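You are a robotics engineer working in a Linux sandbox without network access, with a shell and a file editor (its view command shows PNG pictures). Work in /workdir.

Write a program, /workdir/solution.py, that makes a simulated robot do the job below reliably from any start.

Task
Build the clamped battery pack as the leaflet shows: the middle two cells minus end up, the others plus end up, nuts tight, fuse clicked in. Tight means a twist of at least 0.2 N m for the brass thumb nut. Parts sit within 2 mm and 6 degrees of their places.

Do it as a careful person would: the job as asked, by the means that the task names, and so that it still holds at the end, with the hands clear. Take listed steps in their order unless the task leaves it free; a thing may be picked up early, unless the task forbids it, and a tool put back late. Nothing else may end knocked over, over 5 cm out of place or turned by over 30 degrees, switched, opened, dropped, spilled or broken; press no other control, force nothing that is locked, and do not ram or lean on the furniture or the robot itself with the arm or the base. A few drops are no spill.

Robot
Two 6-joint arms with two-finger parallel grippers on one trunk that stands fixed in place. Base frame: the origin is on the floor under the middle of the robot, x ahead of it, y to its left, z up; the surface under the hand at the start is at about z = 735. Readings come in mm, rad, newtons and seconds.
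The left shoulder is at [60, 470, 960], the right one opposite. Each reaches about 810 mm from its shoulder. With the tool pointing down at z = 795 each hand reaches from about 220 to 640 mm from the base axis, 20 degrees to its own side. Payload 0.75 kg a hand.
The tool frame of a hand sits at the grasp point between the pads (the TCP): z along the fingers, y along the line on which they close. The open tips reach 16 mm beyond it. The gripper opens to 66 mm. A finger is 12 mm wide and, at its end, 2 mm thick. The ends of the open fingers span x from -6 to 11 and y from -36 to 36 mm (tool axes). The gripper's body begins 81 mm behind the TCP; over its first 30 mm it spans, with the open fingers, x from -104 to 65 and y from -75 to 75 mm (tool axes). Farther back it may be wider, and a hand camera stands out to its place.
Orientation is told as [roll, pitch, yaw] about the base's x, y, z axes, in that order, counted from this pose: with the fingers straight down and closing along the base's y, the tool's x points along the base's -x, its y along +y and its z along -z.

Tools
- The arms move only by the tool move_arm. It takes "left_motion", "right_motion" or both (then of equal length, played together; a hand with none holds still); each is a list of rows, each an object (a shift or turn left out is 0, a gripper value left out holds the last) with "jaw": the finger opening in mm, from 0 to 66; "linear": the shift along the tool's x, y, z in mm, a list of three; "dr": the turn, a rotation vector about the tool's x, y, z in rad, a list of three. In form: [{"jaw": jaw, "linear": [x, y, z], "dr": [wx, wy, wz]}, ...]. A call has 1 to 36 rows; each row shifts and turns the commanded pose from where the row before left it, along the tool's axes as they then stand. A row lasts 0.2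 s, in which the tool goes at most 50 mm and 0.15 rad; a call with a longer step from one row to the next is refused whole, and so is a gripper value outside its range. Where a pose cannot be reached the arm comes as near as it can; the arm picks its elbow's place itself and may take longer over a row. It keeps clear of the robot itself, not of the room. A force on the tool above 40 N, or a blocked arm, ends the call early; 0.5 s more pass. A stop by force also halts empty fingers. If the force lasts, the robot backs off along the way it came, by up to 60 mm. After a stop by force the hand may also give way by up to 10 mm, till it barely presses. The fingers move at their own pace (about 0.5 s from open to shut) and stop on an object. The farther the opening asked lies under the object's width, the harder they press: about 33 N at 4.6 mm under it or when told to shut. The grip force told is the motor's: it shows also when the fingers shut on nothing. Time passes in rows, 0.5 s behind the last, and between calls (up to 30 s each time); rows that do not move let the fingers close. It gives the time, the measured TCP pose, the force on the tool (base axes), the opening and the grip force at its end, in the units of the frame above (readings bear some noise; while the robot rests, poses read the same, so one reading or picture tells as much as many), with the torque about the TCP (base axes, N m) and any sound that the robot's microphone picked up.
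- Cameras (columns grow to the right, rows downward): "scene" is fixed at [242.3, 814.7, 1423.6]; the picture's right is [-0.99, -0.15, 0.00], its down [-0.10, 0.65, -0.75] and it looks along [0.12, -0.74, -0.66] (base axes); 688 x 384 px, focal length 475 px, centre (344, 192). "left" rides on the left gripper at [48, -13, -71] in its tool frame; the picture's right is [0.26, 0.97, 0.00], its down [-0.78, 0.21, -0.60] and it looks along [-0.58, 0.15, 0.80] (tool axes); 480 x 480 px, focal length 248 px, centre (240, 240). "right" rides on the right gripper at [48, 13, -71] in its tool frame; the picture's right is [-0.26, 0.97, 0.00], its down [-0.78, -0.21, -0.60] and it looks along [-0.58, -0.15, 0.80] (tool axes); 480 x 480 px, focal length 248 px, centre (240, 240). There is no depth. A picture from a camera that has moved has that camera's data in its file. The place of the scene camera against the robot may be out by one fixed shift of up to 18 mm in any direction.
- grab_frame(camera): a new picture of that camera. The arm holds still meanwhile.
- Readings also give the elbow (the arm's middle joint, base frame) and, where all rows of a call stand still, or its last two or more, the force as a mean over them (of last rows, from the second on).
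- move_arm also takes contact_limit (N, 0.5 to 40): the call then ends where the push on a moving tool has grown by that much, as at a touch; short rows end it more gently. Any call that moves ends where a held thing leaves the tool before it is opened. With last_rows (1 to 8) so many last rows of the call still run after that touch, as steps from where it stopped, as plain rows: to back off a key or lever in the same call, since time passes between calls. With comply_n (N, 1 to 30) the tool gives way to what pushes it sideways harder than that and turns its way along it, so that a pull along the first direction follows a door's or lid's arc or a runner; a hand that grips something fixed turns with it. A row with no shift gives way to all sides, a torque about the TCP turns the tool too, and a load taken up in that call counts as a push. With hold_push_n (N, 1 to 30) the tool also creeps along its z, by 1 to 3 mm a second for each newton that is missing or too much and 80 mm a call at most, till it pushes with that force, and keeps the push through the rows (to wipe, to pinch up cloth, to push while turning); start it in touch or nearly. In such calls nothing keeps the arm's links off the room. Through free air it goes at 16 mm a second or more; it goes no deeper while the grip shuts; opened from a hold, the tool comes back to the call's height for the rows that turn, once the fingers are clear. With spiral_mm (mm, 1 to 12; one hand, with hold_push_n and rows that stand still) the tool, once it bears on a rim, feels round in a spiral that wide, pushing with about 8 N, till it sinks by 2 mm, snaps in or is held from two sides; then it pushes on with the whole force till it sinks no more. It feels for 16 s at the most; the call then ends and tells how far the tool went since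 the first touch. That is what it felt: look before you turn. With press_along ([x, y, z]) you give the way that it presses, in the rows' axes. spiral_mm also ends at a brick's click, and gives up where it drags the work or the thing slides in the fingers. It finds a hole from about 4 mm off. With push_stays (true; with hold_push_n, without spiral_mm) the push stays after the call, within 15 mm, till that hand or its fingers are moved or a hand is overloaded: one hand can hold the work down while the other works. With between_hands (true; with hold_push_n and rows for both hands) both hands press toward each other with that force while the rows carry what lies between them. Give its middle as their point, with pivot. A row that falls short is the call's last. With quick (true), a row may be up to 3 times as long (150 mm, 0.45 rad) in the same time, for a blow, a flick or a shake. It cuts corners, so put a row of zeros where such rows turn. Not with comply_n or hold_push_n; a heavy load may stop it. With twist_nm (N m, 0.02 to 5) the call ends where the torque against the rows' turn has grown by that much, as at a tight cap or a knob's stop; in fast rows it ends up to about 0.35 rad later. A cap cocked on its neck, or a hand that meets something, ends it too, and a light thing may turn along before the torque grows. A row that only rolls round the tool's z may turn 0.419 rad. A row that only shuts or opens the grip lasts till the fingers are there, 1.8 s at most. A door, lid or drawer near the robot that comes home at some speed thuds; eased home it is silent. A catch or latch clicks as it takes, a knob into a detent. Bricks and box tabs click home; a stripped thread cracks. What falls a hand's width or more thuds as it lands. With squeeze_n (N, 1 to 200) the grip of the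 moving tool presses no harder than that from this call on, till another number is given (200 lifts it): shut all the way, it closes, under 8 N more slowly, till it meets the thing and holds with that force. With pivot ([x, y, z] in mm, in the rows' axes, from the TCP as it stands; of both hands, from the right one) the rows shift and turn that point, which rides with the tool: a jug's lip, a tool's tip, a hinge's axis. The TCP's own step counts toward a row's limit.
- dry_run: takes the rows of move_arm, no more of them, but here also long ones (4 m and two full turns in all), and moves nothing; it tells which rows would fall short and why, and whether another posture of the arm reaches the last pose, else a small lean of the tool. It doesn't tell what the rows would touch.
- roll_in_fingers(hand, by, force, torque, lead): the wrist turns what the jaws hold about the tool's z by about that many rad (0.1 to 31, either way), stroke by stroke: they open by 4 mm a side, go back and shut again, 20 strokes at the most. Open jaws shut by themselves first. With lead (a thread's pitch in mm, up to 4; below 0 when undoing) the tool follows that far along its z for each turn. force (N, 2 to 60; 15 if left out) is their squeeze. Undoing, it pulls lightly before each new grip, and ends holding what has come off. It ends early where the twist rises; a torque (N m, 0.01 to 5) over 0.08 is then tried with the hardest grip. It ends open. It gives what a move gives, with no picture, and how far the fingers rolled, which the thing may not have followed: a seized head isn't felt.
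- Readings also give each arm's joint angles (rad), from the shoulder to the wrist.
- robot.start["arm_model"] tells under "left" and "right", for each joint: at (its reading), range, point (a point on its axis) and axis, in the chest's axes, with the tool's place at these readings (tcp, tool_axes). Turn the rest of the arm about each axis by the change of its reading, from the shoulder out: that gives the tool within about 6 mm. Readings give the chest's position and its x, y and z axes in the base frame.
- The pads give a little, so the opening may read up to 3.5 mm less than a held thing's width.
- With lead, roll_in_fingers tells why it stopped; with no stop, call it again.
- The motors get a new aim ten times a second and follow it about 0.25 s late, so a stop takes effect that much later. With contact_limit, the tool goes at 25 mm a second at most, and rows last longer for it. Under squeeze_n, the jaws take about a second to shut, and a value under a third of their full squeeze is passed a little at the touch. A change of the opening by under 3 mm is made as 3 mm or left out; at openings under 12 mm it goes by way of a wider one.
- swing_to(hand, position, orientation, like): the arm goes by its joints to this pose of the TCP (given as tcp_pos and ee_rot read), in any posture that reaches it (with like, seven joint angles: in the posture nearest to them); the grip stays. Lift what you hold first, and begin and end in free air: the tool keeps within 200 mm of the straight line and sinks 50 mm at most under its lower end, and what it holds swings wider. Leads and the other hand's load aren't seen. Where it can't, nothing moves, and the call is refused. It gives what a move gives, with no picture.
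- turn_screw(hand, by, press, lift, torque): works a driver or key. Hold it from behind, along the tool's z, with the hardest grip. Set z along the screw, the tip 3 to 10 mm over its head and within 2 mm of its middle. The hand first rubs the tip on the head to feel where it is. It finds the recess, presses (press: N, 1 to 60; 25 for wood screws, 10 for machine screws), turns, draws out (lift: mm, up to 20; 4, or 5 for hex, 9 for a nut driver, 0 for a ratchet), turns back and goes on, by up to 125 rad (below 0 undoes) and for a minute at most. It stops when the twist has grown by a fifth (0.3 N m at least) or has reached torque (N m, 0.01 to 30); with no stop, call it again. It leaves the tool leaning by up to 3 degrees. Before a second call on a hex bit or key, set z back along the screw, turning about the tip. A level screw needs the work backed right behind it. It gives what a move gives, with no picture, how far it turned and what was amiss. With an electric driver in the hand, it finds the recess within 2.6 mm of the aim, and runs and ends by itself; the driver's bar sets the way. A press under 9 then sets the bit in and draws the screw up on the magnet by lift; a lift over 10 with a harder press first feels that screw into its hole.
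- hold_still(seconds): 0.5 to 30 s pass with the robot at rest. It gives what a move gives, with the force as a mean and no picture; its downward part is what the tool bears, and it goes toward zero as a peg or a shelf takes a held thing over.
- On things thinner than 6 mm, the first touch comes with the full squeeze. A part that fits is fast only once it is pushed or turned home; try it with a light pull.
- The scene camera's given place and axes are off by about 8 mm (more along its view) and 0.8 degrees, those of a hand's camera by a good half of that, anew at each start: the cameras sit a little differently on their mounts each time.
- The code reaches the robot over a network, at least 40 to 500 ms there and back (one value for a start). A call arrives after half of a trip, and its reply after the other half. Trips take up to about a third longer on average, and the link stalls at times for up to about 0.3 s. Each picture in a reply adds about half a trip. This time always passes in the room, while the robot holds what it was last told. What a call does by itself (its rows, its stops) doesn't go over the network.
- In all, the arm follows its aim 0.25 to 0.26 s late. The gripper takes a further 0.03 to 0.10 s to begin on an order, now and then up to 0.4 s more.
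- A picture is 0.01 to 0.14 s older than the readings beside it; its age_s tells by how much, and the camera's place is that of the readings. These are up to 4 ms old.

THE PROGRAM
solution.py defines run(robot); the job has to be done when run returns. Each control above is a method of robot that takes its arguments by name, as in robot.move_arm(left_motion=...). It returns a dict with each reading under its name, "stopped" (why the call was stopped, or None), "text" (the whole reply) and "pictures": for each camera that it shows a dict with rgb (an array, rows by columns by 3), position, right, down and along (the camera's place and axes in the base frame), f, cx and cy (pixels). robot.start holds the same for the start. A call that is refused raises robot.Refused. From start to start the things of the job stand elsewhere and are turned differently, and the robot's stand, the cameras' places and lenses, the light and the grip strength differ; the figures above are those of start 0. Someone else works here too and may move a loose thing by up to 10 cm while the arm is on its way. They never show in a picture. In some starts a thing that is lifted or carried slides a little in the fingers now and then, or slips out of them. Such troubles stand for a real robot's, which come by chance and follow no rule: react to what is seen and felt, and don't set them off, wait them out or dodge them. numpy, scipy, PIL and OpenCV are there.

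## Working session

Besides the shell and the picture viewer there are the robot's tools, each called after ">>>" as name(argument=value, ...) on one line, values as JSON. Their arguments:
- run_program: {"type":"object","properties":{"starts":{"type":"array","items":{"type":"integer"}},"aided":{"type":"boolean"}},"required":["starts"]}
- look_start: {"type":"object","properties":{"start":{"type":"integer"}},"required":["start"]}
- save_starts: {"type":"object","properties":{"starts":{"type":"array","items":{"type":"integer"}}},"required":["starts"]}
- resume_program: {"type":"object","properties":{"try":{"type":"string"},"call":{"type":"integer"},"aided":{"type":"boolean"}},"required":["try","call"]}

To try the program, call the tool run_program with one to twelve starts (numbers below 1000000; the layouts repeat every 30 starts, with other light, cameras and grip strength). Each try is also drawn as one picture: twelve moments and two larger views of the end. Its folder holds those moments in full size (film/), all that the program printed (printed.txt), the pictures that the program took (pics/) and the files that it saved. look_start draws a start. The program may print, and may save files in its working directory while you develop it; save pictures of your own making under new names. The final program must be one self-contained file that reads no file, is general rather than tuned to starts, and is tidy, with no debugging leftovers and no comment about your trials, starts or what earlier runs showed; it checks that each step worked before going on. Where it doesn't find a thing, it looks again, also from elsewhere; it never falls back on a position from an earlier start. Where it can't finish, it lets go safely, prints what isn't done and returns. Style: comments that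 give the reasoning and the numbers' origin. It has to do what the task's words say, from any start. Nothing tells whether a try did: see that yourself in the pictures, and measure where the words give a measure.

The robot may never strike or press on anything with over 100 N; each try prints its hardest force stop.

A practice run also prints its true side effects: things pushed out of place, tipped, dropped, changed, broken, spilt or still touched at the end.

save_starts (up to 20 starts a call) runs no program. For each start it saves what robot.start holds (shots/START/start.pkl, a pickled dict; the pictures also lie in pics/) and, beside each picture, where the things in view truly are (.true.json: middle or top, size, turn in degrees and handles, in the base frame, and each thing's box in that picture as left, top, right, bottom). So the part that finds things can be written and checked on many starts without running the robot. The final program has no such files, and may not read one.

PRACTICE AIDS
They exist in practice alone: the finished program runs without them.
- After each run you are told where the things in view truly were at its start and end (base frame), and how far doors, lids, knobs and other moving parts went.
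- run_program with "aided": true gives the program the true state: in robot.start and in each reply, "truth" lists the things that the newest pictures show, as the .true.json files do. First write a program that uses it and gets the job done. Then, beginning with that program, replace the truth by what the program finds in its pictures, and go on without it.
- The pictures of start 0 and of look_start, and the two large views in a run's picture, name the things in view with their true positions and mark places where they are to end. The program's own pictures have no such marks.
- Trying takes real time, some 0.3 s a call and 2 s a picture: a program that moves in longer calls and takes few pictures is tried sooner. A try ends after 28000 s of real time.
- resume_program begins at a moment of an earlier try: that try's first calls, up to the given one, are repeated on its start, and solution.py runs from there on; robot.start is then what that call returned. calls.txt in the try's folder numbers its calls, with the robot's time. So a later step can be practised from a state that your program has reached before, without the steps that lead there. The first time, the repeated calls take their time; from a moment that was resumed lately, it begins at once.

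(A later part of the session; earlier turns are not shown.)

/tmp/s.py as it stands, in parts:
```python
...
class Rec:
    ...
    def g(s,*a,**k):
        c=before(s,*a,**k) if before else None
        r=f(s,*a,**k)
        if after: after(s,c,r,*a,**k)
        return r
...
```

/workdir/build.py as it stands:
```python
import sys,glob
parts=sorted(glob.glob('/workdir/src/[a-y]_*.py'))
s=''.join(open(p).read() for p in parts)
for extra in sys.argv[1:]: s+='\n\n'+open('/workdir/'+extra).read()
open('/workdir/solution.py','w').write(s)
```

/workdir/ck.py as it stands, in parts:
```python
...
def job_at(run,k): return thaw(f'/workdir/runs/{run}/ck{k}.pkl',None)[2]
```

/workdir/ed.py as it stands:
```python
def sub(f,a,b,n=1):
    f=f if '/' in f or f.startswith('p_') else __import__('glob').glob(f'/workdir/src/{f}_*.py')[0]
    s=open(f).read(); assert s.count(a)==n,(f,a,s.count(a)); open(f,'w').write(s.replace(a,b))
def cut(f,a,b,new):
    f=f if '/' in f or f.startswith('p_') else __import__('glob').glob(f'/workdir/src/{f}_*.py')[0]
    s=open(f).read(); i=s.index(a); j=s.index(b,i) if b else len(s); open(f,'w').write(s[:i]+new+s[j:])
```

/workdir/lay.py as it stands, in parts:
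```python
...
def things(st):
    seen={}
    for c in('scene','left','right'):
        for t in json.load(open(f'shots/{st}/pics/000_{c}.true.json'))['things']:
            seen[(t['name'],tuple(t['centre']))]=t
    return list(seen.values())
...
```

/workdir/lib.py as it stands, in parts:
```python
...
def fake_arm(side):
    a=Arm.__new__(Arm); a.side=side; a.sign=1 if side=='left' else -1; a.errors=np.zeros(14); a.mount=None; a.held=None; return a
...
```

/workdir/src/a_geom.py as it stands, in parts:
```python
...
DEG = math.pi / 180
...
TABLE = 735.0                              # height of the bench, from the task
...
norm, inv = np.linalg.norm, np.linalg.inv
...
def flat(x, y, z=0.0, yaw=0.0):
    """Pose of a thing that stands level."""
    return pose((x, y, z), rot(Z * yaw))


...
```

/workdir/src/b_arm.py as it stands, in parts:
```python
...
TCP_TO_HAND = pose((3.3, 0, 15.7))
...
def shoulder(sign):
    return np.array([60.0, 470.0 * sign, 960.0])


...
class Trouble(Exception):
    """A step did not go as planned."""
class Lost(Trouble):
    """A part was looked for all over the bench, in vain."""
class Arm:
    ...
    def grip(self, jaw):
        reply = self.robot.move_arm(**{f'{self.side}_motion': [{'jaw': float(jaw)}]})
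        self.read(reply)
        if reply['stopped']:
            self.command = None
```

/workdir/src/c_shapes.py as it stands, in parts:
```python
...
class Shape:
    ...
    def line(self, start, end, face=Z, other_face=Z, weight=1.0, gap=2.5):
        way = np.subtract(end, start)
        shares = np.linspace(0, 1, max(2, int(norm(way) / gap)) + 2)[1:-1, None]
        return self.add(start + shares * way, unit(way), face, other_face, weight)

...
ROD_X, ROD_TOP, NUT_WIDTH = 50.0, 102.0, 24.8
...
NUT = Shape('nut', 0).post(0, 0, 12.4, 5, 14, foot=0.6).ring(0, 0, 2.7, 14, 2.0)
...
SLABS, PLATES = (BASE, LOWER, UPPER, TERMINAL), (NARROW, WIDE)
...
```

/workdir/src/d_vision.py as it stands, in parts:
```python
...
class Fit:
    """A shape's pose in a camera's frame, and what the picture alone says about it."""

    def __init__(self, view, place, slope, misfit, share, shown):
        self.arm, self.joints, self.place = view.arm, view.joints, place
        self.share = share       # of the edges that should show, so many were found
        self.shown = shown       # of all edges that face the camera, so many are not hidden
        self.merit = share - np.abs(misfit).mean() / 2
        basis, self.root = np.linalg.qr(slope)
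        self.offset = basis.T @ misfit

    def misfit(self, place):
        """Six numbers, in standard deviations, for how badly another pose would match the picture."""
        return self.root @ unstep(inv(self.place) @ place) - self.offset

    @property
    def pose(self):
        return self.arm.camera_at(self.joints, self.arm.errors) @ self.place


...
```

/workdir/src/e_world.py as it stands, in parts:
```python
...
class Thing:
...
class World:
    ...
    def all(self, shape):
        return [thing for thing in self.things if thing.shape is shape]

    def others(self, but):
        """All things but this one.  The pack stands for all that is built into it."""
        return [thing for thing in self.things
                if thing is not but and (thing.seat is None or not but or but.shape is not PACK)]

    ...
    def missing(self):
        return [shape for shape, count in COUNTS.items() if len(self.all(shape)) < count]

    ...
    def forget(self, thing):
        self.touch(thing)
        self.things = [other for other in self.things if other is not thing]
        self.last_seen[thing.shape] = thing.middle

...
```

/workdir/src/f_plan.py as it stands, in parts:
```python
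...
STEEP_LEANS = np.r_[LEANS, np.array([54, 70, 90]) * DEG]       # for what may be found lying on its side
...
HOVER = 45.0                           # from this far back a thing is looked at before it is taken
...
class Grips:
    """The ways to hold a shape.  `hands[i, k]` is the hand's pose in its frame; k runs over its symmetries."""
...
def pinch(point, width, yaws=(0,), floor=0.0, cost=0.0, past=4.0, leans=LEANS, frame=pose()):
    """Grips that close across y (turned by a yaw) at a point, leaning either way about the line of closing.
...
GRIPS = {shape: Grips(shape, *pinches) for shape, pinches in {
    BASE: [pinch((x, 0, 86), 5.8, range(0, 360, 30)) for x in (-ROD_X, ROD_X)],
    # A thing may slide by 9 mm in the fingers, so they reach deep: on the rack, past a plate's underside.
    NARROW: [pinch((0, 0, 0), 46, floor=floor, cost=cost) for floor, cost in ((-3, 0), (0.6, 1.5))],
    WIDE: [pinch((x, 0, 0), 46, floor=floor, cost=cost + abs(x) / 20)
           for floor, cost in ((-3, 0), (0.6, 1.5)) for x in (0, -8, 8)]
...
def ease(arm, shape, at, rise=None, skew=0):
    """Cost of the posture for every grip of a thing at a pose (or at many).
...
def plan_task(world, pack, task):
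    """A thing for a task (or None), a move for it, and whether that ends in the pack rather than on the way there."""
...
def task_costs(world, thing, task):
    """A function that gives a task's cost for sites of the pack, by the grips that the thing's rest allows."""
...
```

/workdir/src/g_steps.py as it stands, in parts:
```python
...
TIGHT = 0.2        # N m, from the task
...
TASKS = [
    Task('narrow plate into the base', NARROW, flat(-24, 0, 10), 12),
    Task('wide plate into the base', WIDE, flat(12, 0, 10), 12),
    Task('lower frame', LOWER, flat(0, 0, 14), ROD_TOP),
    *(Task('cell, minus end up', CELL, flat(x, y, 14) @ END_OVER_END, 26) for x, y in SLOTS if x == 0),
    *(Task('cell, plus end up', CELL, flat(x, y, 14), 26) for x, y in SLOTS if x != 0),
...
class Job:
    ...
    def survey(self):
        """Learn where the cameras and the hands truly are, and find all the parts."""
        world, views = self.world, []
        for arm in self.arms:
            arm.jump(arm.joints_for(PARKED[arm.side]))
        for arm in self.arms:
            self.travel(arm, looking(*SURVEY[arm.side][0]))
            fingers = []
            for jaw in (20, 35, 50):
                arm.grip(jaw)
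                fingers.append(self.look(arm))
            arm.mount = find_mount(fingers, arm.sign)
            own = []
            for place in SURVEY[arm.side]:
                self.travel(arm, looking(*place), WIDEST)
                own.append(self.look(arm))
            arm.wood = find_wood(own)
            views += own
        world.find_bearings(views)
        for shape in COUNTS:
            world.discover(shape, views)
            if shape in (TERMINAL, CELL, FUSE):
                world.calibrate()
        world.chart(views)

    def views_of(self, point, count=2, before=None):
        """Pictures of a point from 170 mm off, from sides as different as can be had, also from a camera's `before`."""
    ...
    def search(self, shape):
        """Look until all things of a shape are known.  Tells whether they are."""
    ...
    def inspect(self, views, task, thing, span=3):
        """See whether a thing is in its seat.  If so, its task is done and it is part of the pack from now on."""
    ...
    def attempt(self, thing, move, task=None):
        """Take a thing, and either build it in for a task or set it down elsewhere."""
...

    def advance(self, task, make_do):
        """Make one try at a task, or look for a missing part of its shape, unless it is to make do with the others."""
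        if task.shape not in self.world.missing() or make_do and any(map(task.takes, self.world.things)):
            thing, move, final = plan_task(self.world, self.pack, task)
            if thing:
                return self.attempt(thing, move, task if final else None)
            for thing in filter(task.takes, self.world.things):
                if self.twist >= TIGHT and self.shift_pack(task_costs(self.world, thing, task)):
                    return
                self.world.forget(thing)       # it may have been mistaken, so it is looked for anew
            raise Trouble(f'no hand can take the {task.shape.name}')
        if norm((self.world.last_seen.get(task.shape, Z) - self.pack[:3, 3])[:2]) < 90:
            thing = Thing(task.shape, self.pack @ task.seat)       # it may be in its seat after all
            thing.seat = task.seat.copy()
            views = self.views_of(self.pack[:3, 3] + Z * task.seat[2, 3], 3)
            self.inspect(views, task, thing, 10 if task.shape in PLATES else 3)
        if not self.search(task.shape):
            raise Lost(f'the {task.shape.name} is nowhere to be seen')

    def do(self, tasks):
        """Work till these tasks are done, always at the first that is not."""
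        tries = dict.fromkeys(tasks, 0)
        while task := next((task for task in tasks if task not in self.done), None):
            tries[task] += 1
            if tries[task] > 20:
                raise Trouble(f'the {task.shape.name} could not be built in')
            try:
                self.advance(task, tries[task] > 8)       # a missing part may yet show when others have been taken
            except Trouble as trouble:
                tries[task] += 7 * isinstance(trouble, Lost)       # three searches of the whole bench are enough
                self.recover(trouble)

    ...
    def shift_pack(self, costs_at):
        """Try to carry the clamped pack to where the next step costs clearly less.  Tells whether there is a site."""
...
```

```bash
cd /workdir && cat > e27.py <<'EOF'
from ed import *
sub('g','''            arm.grip(jaw)
            arm.line(hand @ pose(-Z * HOVER))
            return False
''','''            if thing.shape in PLATES and not turned and self.at_pack(thing.middle):
                world.forget(thing)       # the fingers may have flung it off, or into its pocket
            arm.grip(jaw)
            arm.line(hand @ pose(-Z * HOVER))
            return False
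''')
sub('g','''    @property
    def deck(self):''','''    def at_pack(self, point):
        """Whether a point is over the pack or within 25 mm of its ends."""
        return bool(self.built) and norm(point[:2] - self.pack[:2, 3]) < 90

    @property
    def deck(self):''')
cut('g','    def advance(self','    def do(self','''    def advance(self, task, make_do):
        """Make one try at a task, or look for a missing part of its shape, unless it is to make do with the others."""
        world = self.world
        if task.shape in world.missing() and self.at_pack(world.last_seen.get(task.shape, Z)):
            thing = Thing(task.shape, self.pack @ task.seat)       # it may be in its seat after all
            thing.seat = task.seat.copy()
            views = self.views_of(self.pack[:3, 3] + Z * task.seat[2, 3], 3)
            self.inspect(views, task, thing, 10 if task.shape in PLATES else 3)
        if task in self.done:
            return
        if task.shape in world.missing() and not (make_do and any(map(task.takes, world.things))):
            if not self.search(task.shape):
                raise Lost(f'the {task.shape.name} is nowhere to be seen')
            return
        thing, move, final = plan_task(world, self.pack, task)
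        if thing:
            return self.attempt(thing, move, task if final else None)
        for thing in filter(task.takes, world.things):
            if self.twist >= TIGHT and self.shift_pack(task_costs(world, thing, task)):
                return
            world.forget(thing)       # it may have been mistaken, so it is looked for anew
        raise Trouble(f'no hand can take the {task.shape.name}')

''')
EOF
python3 e27.py; grep -n "JOINT_LOW\|JOINT_HIGH\|WRIST_TO_TCP\|TCP_TO_HAND" src/*.py | head -12; grep -n "^BASE" -A3 src/c_shapes.py; ls runs | tail -14; ls runs/045_start177
```

```text
src/b_arm.py:8:UPPER_ARM, ELBOW_OFFSET, FOREARM, WRIST_TO_TCP = 300.0, 60.0, 300.0, 199.8
src/b_arm.py:10:JOINT_LOW = np.array([-3.0, -1.75, 0.36, -1.6, 0.25, -2.85])   # elbow bent, wrist not straight
src/b_arm.py:11:JOINT_HIGH = np.array([3.0, 1.205, 3.0, 1.6, 2.1, 2.85])
src/b_arm.py:13:TCP_TO_HAND = pose((3.3, 0, 15.7))
src/b_arm.py:47:    return pose(wrist + axes[..., 0] * WRIST_TO_TCP, axes @ LINK_TO_TOOL), elbow
src/b_arm.py:52:    wrist = tcp[..., :3, 3] - WRIST_TO_TCP * tcp[..., :3, 2] - shoulder(sign)
src/b_arm.py:121:        return pose(errors[6:9]) @ tcp @ pose((*errors[9:11], 0)) @ TCP_TO_HAND
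src/b_arm.py:127:        tcp = pose(-self.errors[6:9]) @ hands @ inv(pose((*self.errors[9:11], 0)) @ TCP_TO_HAND)
src/b_arm.py:132:        return ((joints > JOINT_LOW + margin) & (joints < JOINT_HIGH - margin)).all(-1)
src/b_arm.py:145:        out = norm((tcp[:3, 3] - WRIST_TO_TCP * tcp[:3, 2] - shoulder(self.sign))[:2])
src/d_vision.py:384:    told = inv(pose((48, -13 * sign, -71), np.c_[right, np.cross(along, right), along])) @ TCP_TO_HAND
src/f_plan.py:73:    NUT: [pinch((-TCP_TO_HAND[0, 3], 0, 7), NUT_WIDTH, floor=3, leans=STEEP_LEANS[:-2])],
156:BASE = with_rods(labelled(slab('base', 29, 10, 1, divider=-12), 10))
157:BASE.edges[BASE.edges[:, 2] == 0, 2] = 2       # its sides end 2 mm over the bench
158-LOWER = bored(slab('lower frame', 28, 12, 2), 12, 4.1, 10)
159-UPPER = bored(slab('upper frame', 28, 7, 1, divider=12), 7, 3.5, 9.5)
160-TERMINAL = bored(labelled(slab('terminal plate', 28, 8, 1), 8), 8, 3.5)
044_start171
044_start172
045_start173
045_start174
045_start175
045_start176
045_start177
045_start178
045_start179
045_start180
045_start181
045_start182
045_start183
045_start184
calls.txt
film
film.png
pics
printed.txt
solution.py
```

```bash
cd /workdir && cat > m90.py <<'EOF'
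from lib import *
a=fake_arm('right'); a.bend=1
base=[pinch((-TCP_TO_HAND[0, 3], 0, 7), NUT_WIDTH, floor=3, leans=STEEP_LEANS[:-2])]
def reach(g):
    GRIPS[NUT]=g; out=[]
    for ang in (0,20,36.7,45,55):
        r=np.arange(720,770,0.5); best=None
        for rr in r:
            at=flat(*(shoulder(-1)[:2]+rr*np.array([math.cos(ang*DEG),math.sin(ang*DEG)])),TABLE)
            e=ease(a,NUT,at)
            if np.isfinite(e).any(): best=(rr,round(g.leans[e.min(1).argmin()]/DEG),round(e.min(),1))
        out.append(best)
    return out
print(STEEP_LEANS/DEG)
print(reach(Grips(NUT,pinch((-TCP_TO_HAND[0, 3], 0, 7), NUT_WIDTH, floor=3, leans=STEEP_LEANS[:-2]))))
for x,z in ((-4.5,9.5),(-6,9.5),(-7,9.5),(-6,11)):
  for L in ([47,54],[41,47,50,54,58,62]):
    print(x,z,L,reach(Grips(NUT,pinch((x,0,z),NUT_WIDTH,cost=3,past=0,leans=np.r_[0,-np.array(L)]*DEG))))
EOF
export OMP_NUM_THREADS=1 OPENBLAS_NUM_THREADS=1; python3 m90.py; cat runs/045_start177/printed.txt | head -20; sed -n 40,66p src/b_arm.py
```

```text
[ 0. 10. 18. 26. 34. 41. 47. 54. 70. 90.]
[(np.float64(729.0), -47, np.float64(4.9)), (np.float64(729.0), -47, np.float64(5.0)), (np.float64(727.0), -47, np.float64(5.0)), (np.float64(729.0), -47, np.float64(4.9)), (np.float64(726.0), -47, np.float64(5.1))]
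-4.5 9.5 [47, 54] [(np.float64(734.5), -47, np.float64(4.9)), (np.float64(734.5), -47, np.float64(5.0)), (np.float64(734.5), -54, np.float64(6.4)), (np.float64(734.5), -47, np.float64(4.9)), (np.float64(736.5), -54, np.float64(6.4))]
-4.5 9.5 [41, 47, 50, 54, 58, 62] [(np.float64(734.5), -47, np.float64(4.9)), (np.float64(734.5), -47, np.float64(5.0)), (np.float64(736.0), -50, np.float64(5.5)), (np.float64(734.5), -47, np.float64(4.9)), (np.float64(736.5), -54, np.float64(6.4))]
-6 9.5 [47, 54] [(np.float64(736.0), -47, np.float64(4.9)), (np.float64(736.0), -47, np.float64(5.0)), (np.float64(736.0), -54, np.float64(6.4)), (np.float64(736.0), -47, np.float64(4.9)), (np.float64(737.5), -54, np.float64(6.4))]
-6 9.5 [41, 47, 50, 54, 58, 62] [(np.float64(736.0), -47, np.float64(4.9)), (np.float64(736.0), -47, np.float64(5.0)), (np.float64(737.5), -50, np.float64(5.5)), (np.float64(736.0), -47, np.float64(4.9)), (np.float64(737.5), -54, np.float64(6.4))]
-7 9.5 [47, 54] [(np.float64(737.0), -47, np.float64(4.9)), (np.float64(737.0), -47, np.float64(5.0)), (np.float64(737.0), -54, np.float64(6.4)), (np.float64(737.0), -47, np.float64(4.9)), (np.float64(738.5), -54, np.float64(6.4))]
-7 9.5 [41, 47, 50, 54, 58, 62] [(np.float64(737.0), -47, np.float64(4.9)), (np.float64(737.0), -47, np.float64(5.0)), (np.float64(738.5), -50, np.float64(5.5)), (np.float64(737.0), -47, np.float64(4.9)), (np.float64(738.5), -54, np.float64(6.4))]
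-6 11 [47, 54] [(np.float64(736.5), -47, np.float64(4.9)), (np.float64(736.5), -47, np.float64(5.0)), (np.float64(737.0), -54, np.float64(6.4)), (np.float64(736.5), -47, np.float64(4.9)), (np.float64(738.5), -54, np.float64(6.4))]
-6 11 [41, 47, 50, 54, 58, 62] [(np.float64(736.5), -47, np.float64(4.9)), (np.float64(736.5), -47, np.float64(5.0)), (np.float64(738.0), -50, np.float64(5.4)), (np.float64(736.5), -47, np.float64(4.9)), (np.float64(738.5), -54, np.float64(6.4))]
Trouble: no hand can take the nut.
Trouble: no hand can take the nut.
Trouble: no hand can take the nut.
Trouble: no hand can take the nut.
Trouble: no hand can take the nut.
Trouble: no hand can take the nut.
Trouble: no hand can take the nut.
Trouble: no hand can take the nut.
Trouble: no hand can take the nut.
Trouble: no hand can take the nut.
Stopped: the nut could not be built in.
Not done: nut; fuse; making sure of tight nuts
    """TCP poses and elbow places for joint angles (any leading axes)."""
    q = np.moveaxis(joints, -1, 0)
    axes = about(2, -sign * q[0]) @ about(1, q[1])
    elbow = shoulder(sign) + axes @ [ELBOW_OFFSET, 0, UPPER_ARM]
    axes = axes @ about(1, q[2] - math.pi / 2)
    wrist = elbow + axes[..., 0] * FOREARM
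    axes = axes @ about(0, -sign * q[3]) @ about(1, q[4]) @ about(0, -sign * q[5])
    return pose(wrist + axes[..., 0] * WRIST_TO_TCP, axes @ LINK_TO_TOOL), elbow


def inverse(tcp, sign, bend=1):
    """Elbow-up joint angles for TCP poses, the wrist bent down (1) or up (-1).  Out of reach, the arm is straight."""
    wrist = tcp[..., :3, 3] - WRIST_TO_TCP * tcp[..., :3, 2] - shoulder(sign)
    bearing = np.arctan2(wrist[..., 1], wrist[..., 0])
    span, upper = norm(wrist, axis=-1), math.hypot(UPPER_ARM, ELBOW_OFFSET)
    kink = math.atan2(ELBOW_OFFSET, UPPER_ARM)
    rise = np.arccos(np.clip((upper ** 2 + span ** 2 - FOREARM ** 2) / (2 * upper * span), -1, 1))
    crook = np.arccos(np.clip((span ** 2 - upper ** 2 - FOREARM ** 2) / (2 * upper * FOREARM), -1, 1))
    lift, fold = np.arccos(wrist[..., 2] / span) - rise - kink, crook + kink
    forearm = about(2, bearing) @ about(1, lift + fold - math.pi / 2)
    rest = np.swapaxes(forearm, -1, -2) @ tcp[..., :3, :3] @ LINK_TO_TOOL.T
    return np.stack([-sign * bearing, lift, fold,
                     -sign * np.arctan2(bend * rest[..., 1, 0], -bend * rest[..., 2, 0]),
                     bend * np.arccos(np.clip(rest[..., 0, 0], -1, 1)),
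                     -sign * np.arctan2(bend * rest[..., 0, 1], bend * rest[..., 0, 2])], -1)
```

```bash
cd /workdir && cat > e28.py <<'EOF'
from ed import *
sub('f','''    NUT: [pinch((-TCP_TO_HAND[0, 3], 0, 7), NUT_WIDTH, floor=3, leans=STEEP_LEANS[:-2])],
''','''    # A nut that lies up to 9 mm too far off for that can still be fetched by its near side.
    NUT: [pinch((-TCP_TO_HAND[0, 3], 0, 7), NUT_WIDTH, floor=3, leans=STEEP_LEANS[:-2]),
          pinch((-6, 0, 9.5), NUT_WIDTH, cost=4, past=0, leans=np.array([-47, -50, -54]) * DEG)],
''')
EOF
python3 e28.py; export OMP_NUM_THREADS=1 OPENBLAS_NUM_THREADS=1; python3 build.py; awk 'length>120{print FILENAME": "FNR}' solution.py; python3 -m pyflakes solution.py 2>&1 | head; cat m75.py; time python3 m75.py 2>&1 | tail -15; diff <(cat src_bak10/*.py) <(cat src/*.py) | wc -l
```

```text
python3.13: No module named pyflakes
from m72 import *
def go(run,k,shape,near,lost,ns,vrun=None):
    job=setup(run,k,shape,near,lost); w=job.world; V=views_at(job,vrun or run,ns); t0=time.time(); print(run,shape.name,end=' '); w.rummage(shape,V)
    if shape not in w.missing():
        th=w.things[-1]; print(th.middle.round(1),th.pose[2,:3].round(2)); t,m,f=plan_task(w,job.pack,TASKS[k]); print(t is th,m.cost,f,m.arm and (m.arm.side,six(m.grip).round(),(th.pose@m.grip)[:3,2].round(2)))
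    print('t',time.time()-t0)
go('041_start129',0,NARROW,(304,290),(312,217,810),[148,152,156,159],'042_start129')
go('038_start33',11,UPPER,(547,205),(301,-29,810),[524,528,532,535])
041_start129 narrow plate [316.3 249.8 755.5] [0.   0.03 1.  ]
True 1.2916757741189704 True ('left', array([  0.,   0.,  -3., 180.,  -0.,   0.]), array([-0.03, -0.  , -1.  ]))
t 3.49257755279541
038_start33 upper frame [338.9 -20.  789.7] [0.84 0.   0.54]
True 4.480313332185792 True ('right', array([  -2.,    0.,    3.,   -0., -154.,   -0.]), array([-0.51,  0.04, -0.86]))
t 5.821446418762207
116
real	0m10.063s
user	0m10.847s
sys	0m0.570s
```

```bash
cd /workdir && cat ck.py | head -30; ls runs/04[234]*/ck* 2>/dev/null | head -5; ls runs/043_start161 | head -40
```

```text
"""load a checkpoint into the CURRENT source"""
from lib import *
exec(open('/workdir/p_dev.py').read().split('class Rec:')[0]); 
class Rec: pass
def job_at(run,k): return thaw(f'/workdir/runs/{run}/ck{k}.pkl',None)[2]
runs/042_start129/ck0.pkl
runs/042_start129/ck1.pkl
runs/042_start129/ck2.pkl
runs/043_start33/ck11.pkl
runs/043_start33/ck12.pklls: cannot access 'runs/043_start161': No such file or directory
```

```bash
cd /workdir && ls runs/04*/ck15.pkl | head -4; cat > m91.py <<'EOF'
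from ck import *
import glob
run=sorted(glob.glob('runs/041*/ck15.pkl'))[0].split('/')[1]
job=job_at(run,15); w=job.world; task=TASKS[15]; print(run,task.words,job.at_pack(job.pack[:3,3]),job.at_pack(Z))
nuts=[t for t in w.all(NUT) if t.seat is None]; w.things.remove(nuts[1])
for r in (700,722,728,732,736,740):
    nuts[0].pose=flat(*(shoulder(-1)[:2]+r*np.array([math.cos(0.64),math.sin(0.64)])),TABLE); t0=time.time()
    t,m,f=plan_task(w,job.pack,task); print(r,round(m.cost,1),f,m.arm and (m.arm.side,m.grip[:3,3].round(1),m.grip[:3,2].round(2),m.end[:3,3].round()),round(time.time()-t0,1))
EOF
export OMP_NUM_THREADS=1 OPENBLAS_NUM_THREADS=1; python3 m91.py
```

```text
runs/040_start121/ck15.pkl
runs/040_start124/ck15.pkl
runs/040_start125/ck15.pkl
runs/040_start128/ck15.pkl
041_start141 nut True False
700 15.2 False ('right', array([-0.8, -0.8,  5.7]), array([ 0.4 ,  0.4 , -0.83]), array([277., -28., 735.])) 2.3
722 24.7 False ('right', array([-0.3, -0.3,  6.6]), array([ 0.52,  0.52, -0.68]), array([277., -28., 735.])) 8.8
728 25.3 False ('right', array([-4.2, -4.2,  9.5]), array([ 0.52,  0.52, -0.68]), array([277., -28., 735.])) 8.4
732 25.2 False ('right', array([-4.2, -4.2,  9.5]), array([ 0.52,  0.52, -0.68]), array([313.,  20., 735.])) 7.5
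736 30.6 False ('right', array([-4.2, -4.2,  9.5]), array([ 0.52,  0.52, -0.68]), array([313.,  20., 735.])) 8.5
740 39.9 False ('right', array([-4.2, -4.2,  9.5]), array([ 0.54,  0.54, -0.64]), array([277., -16., 735.])) 6.5
```

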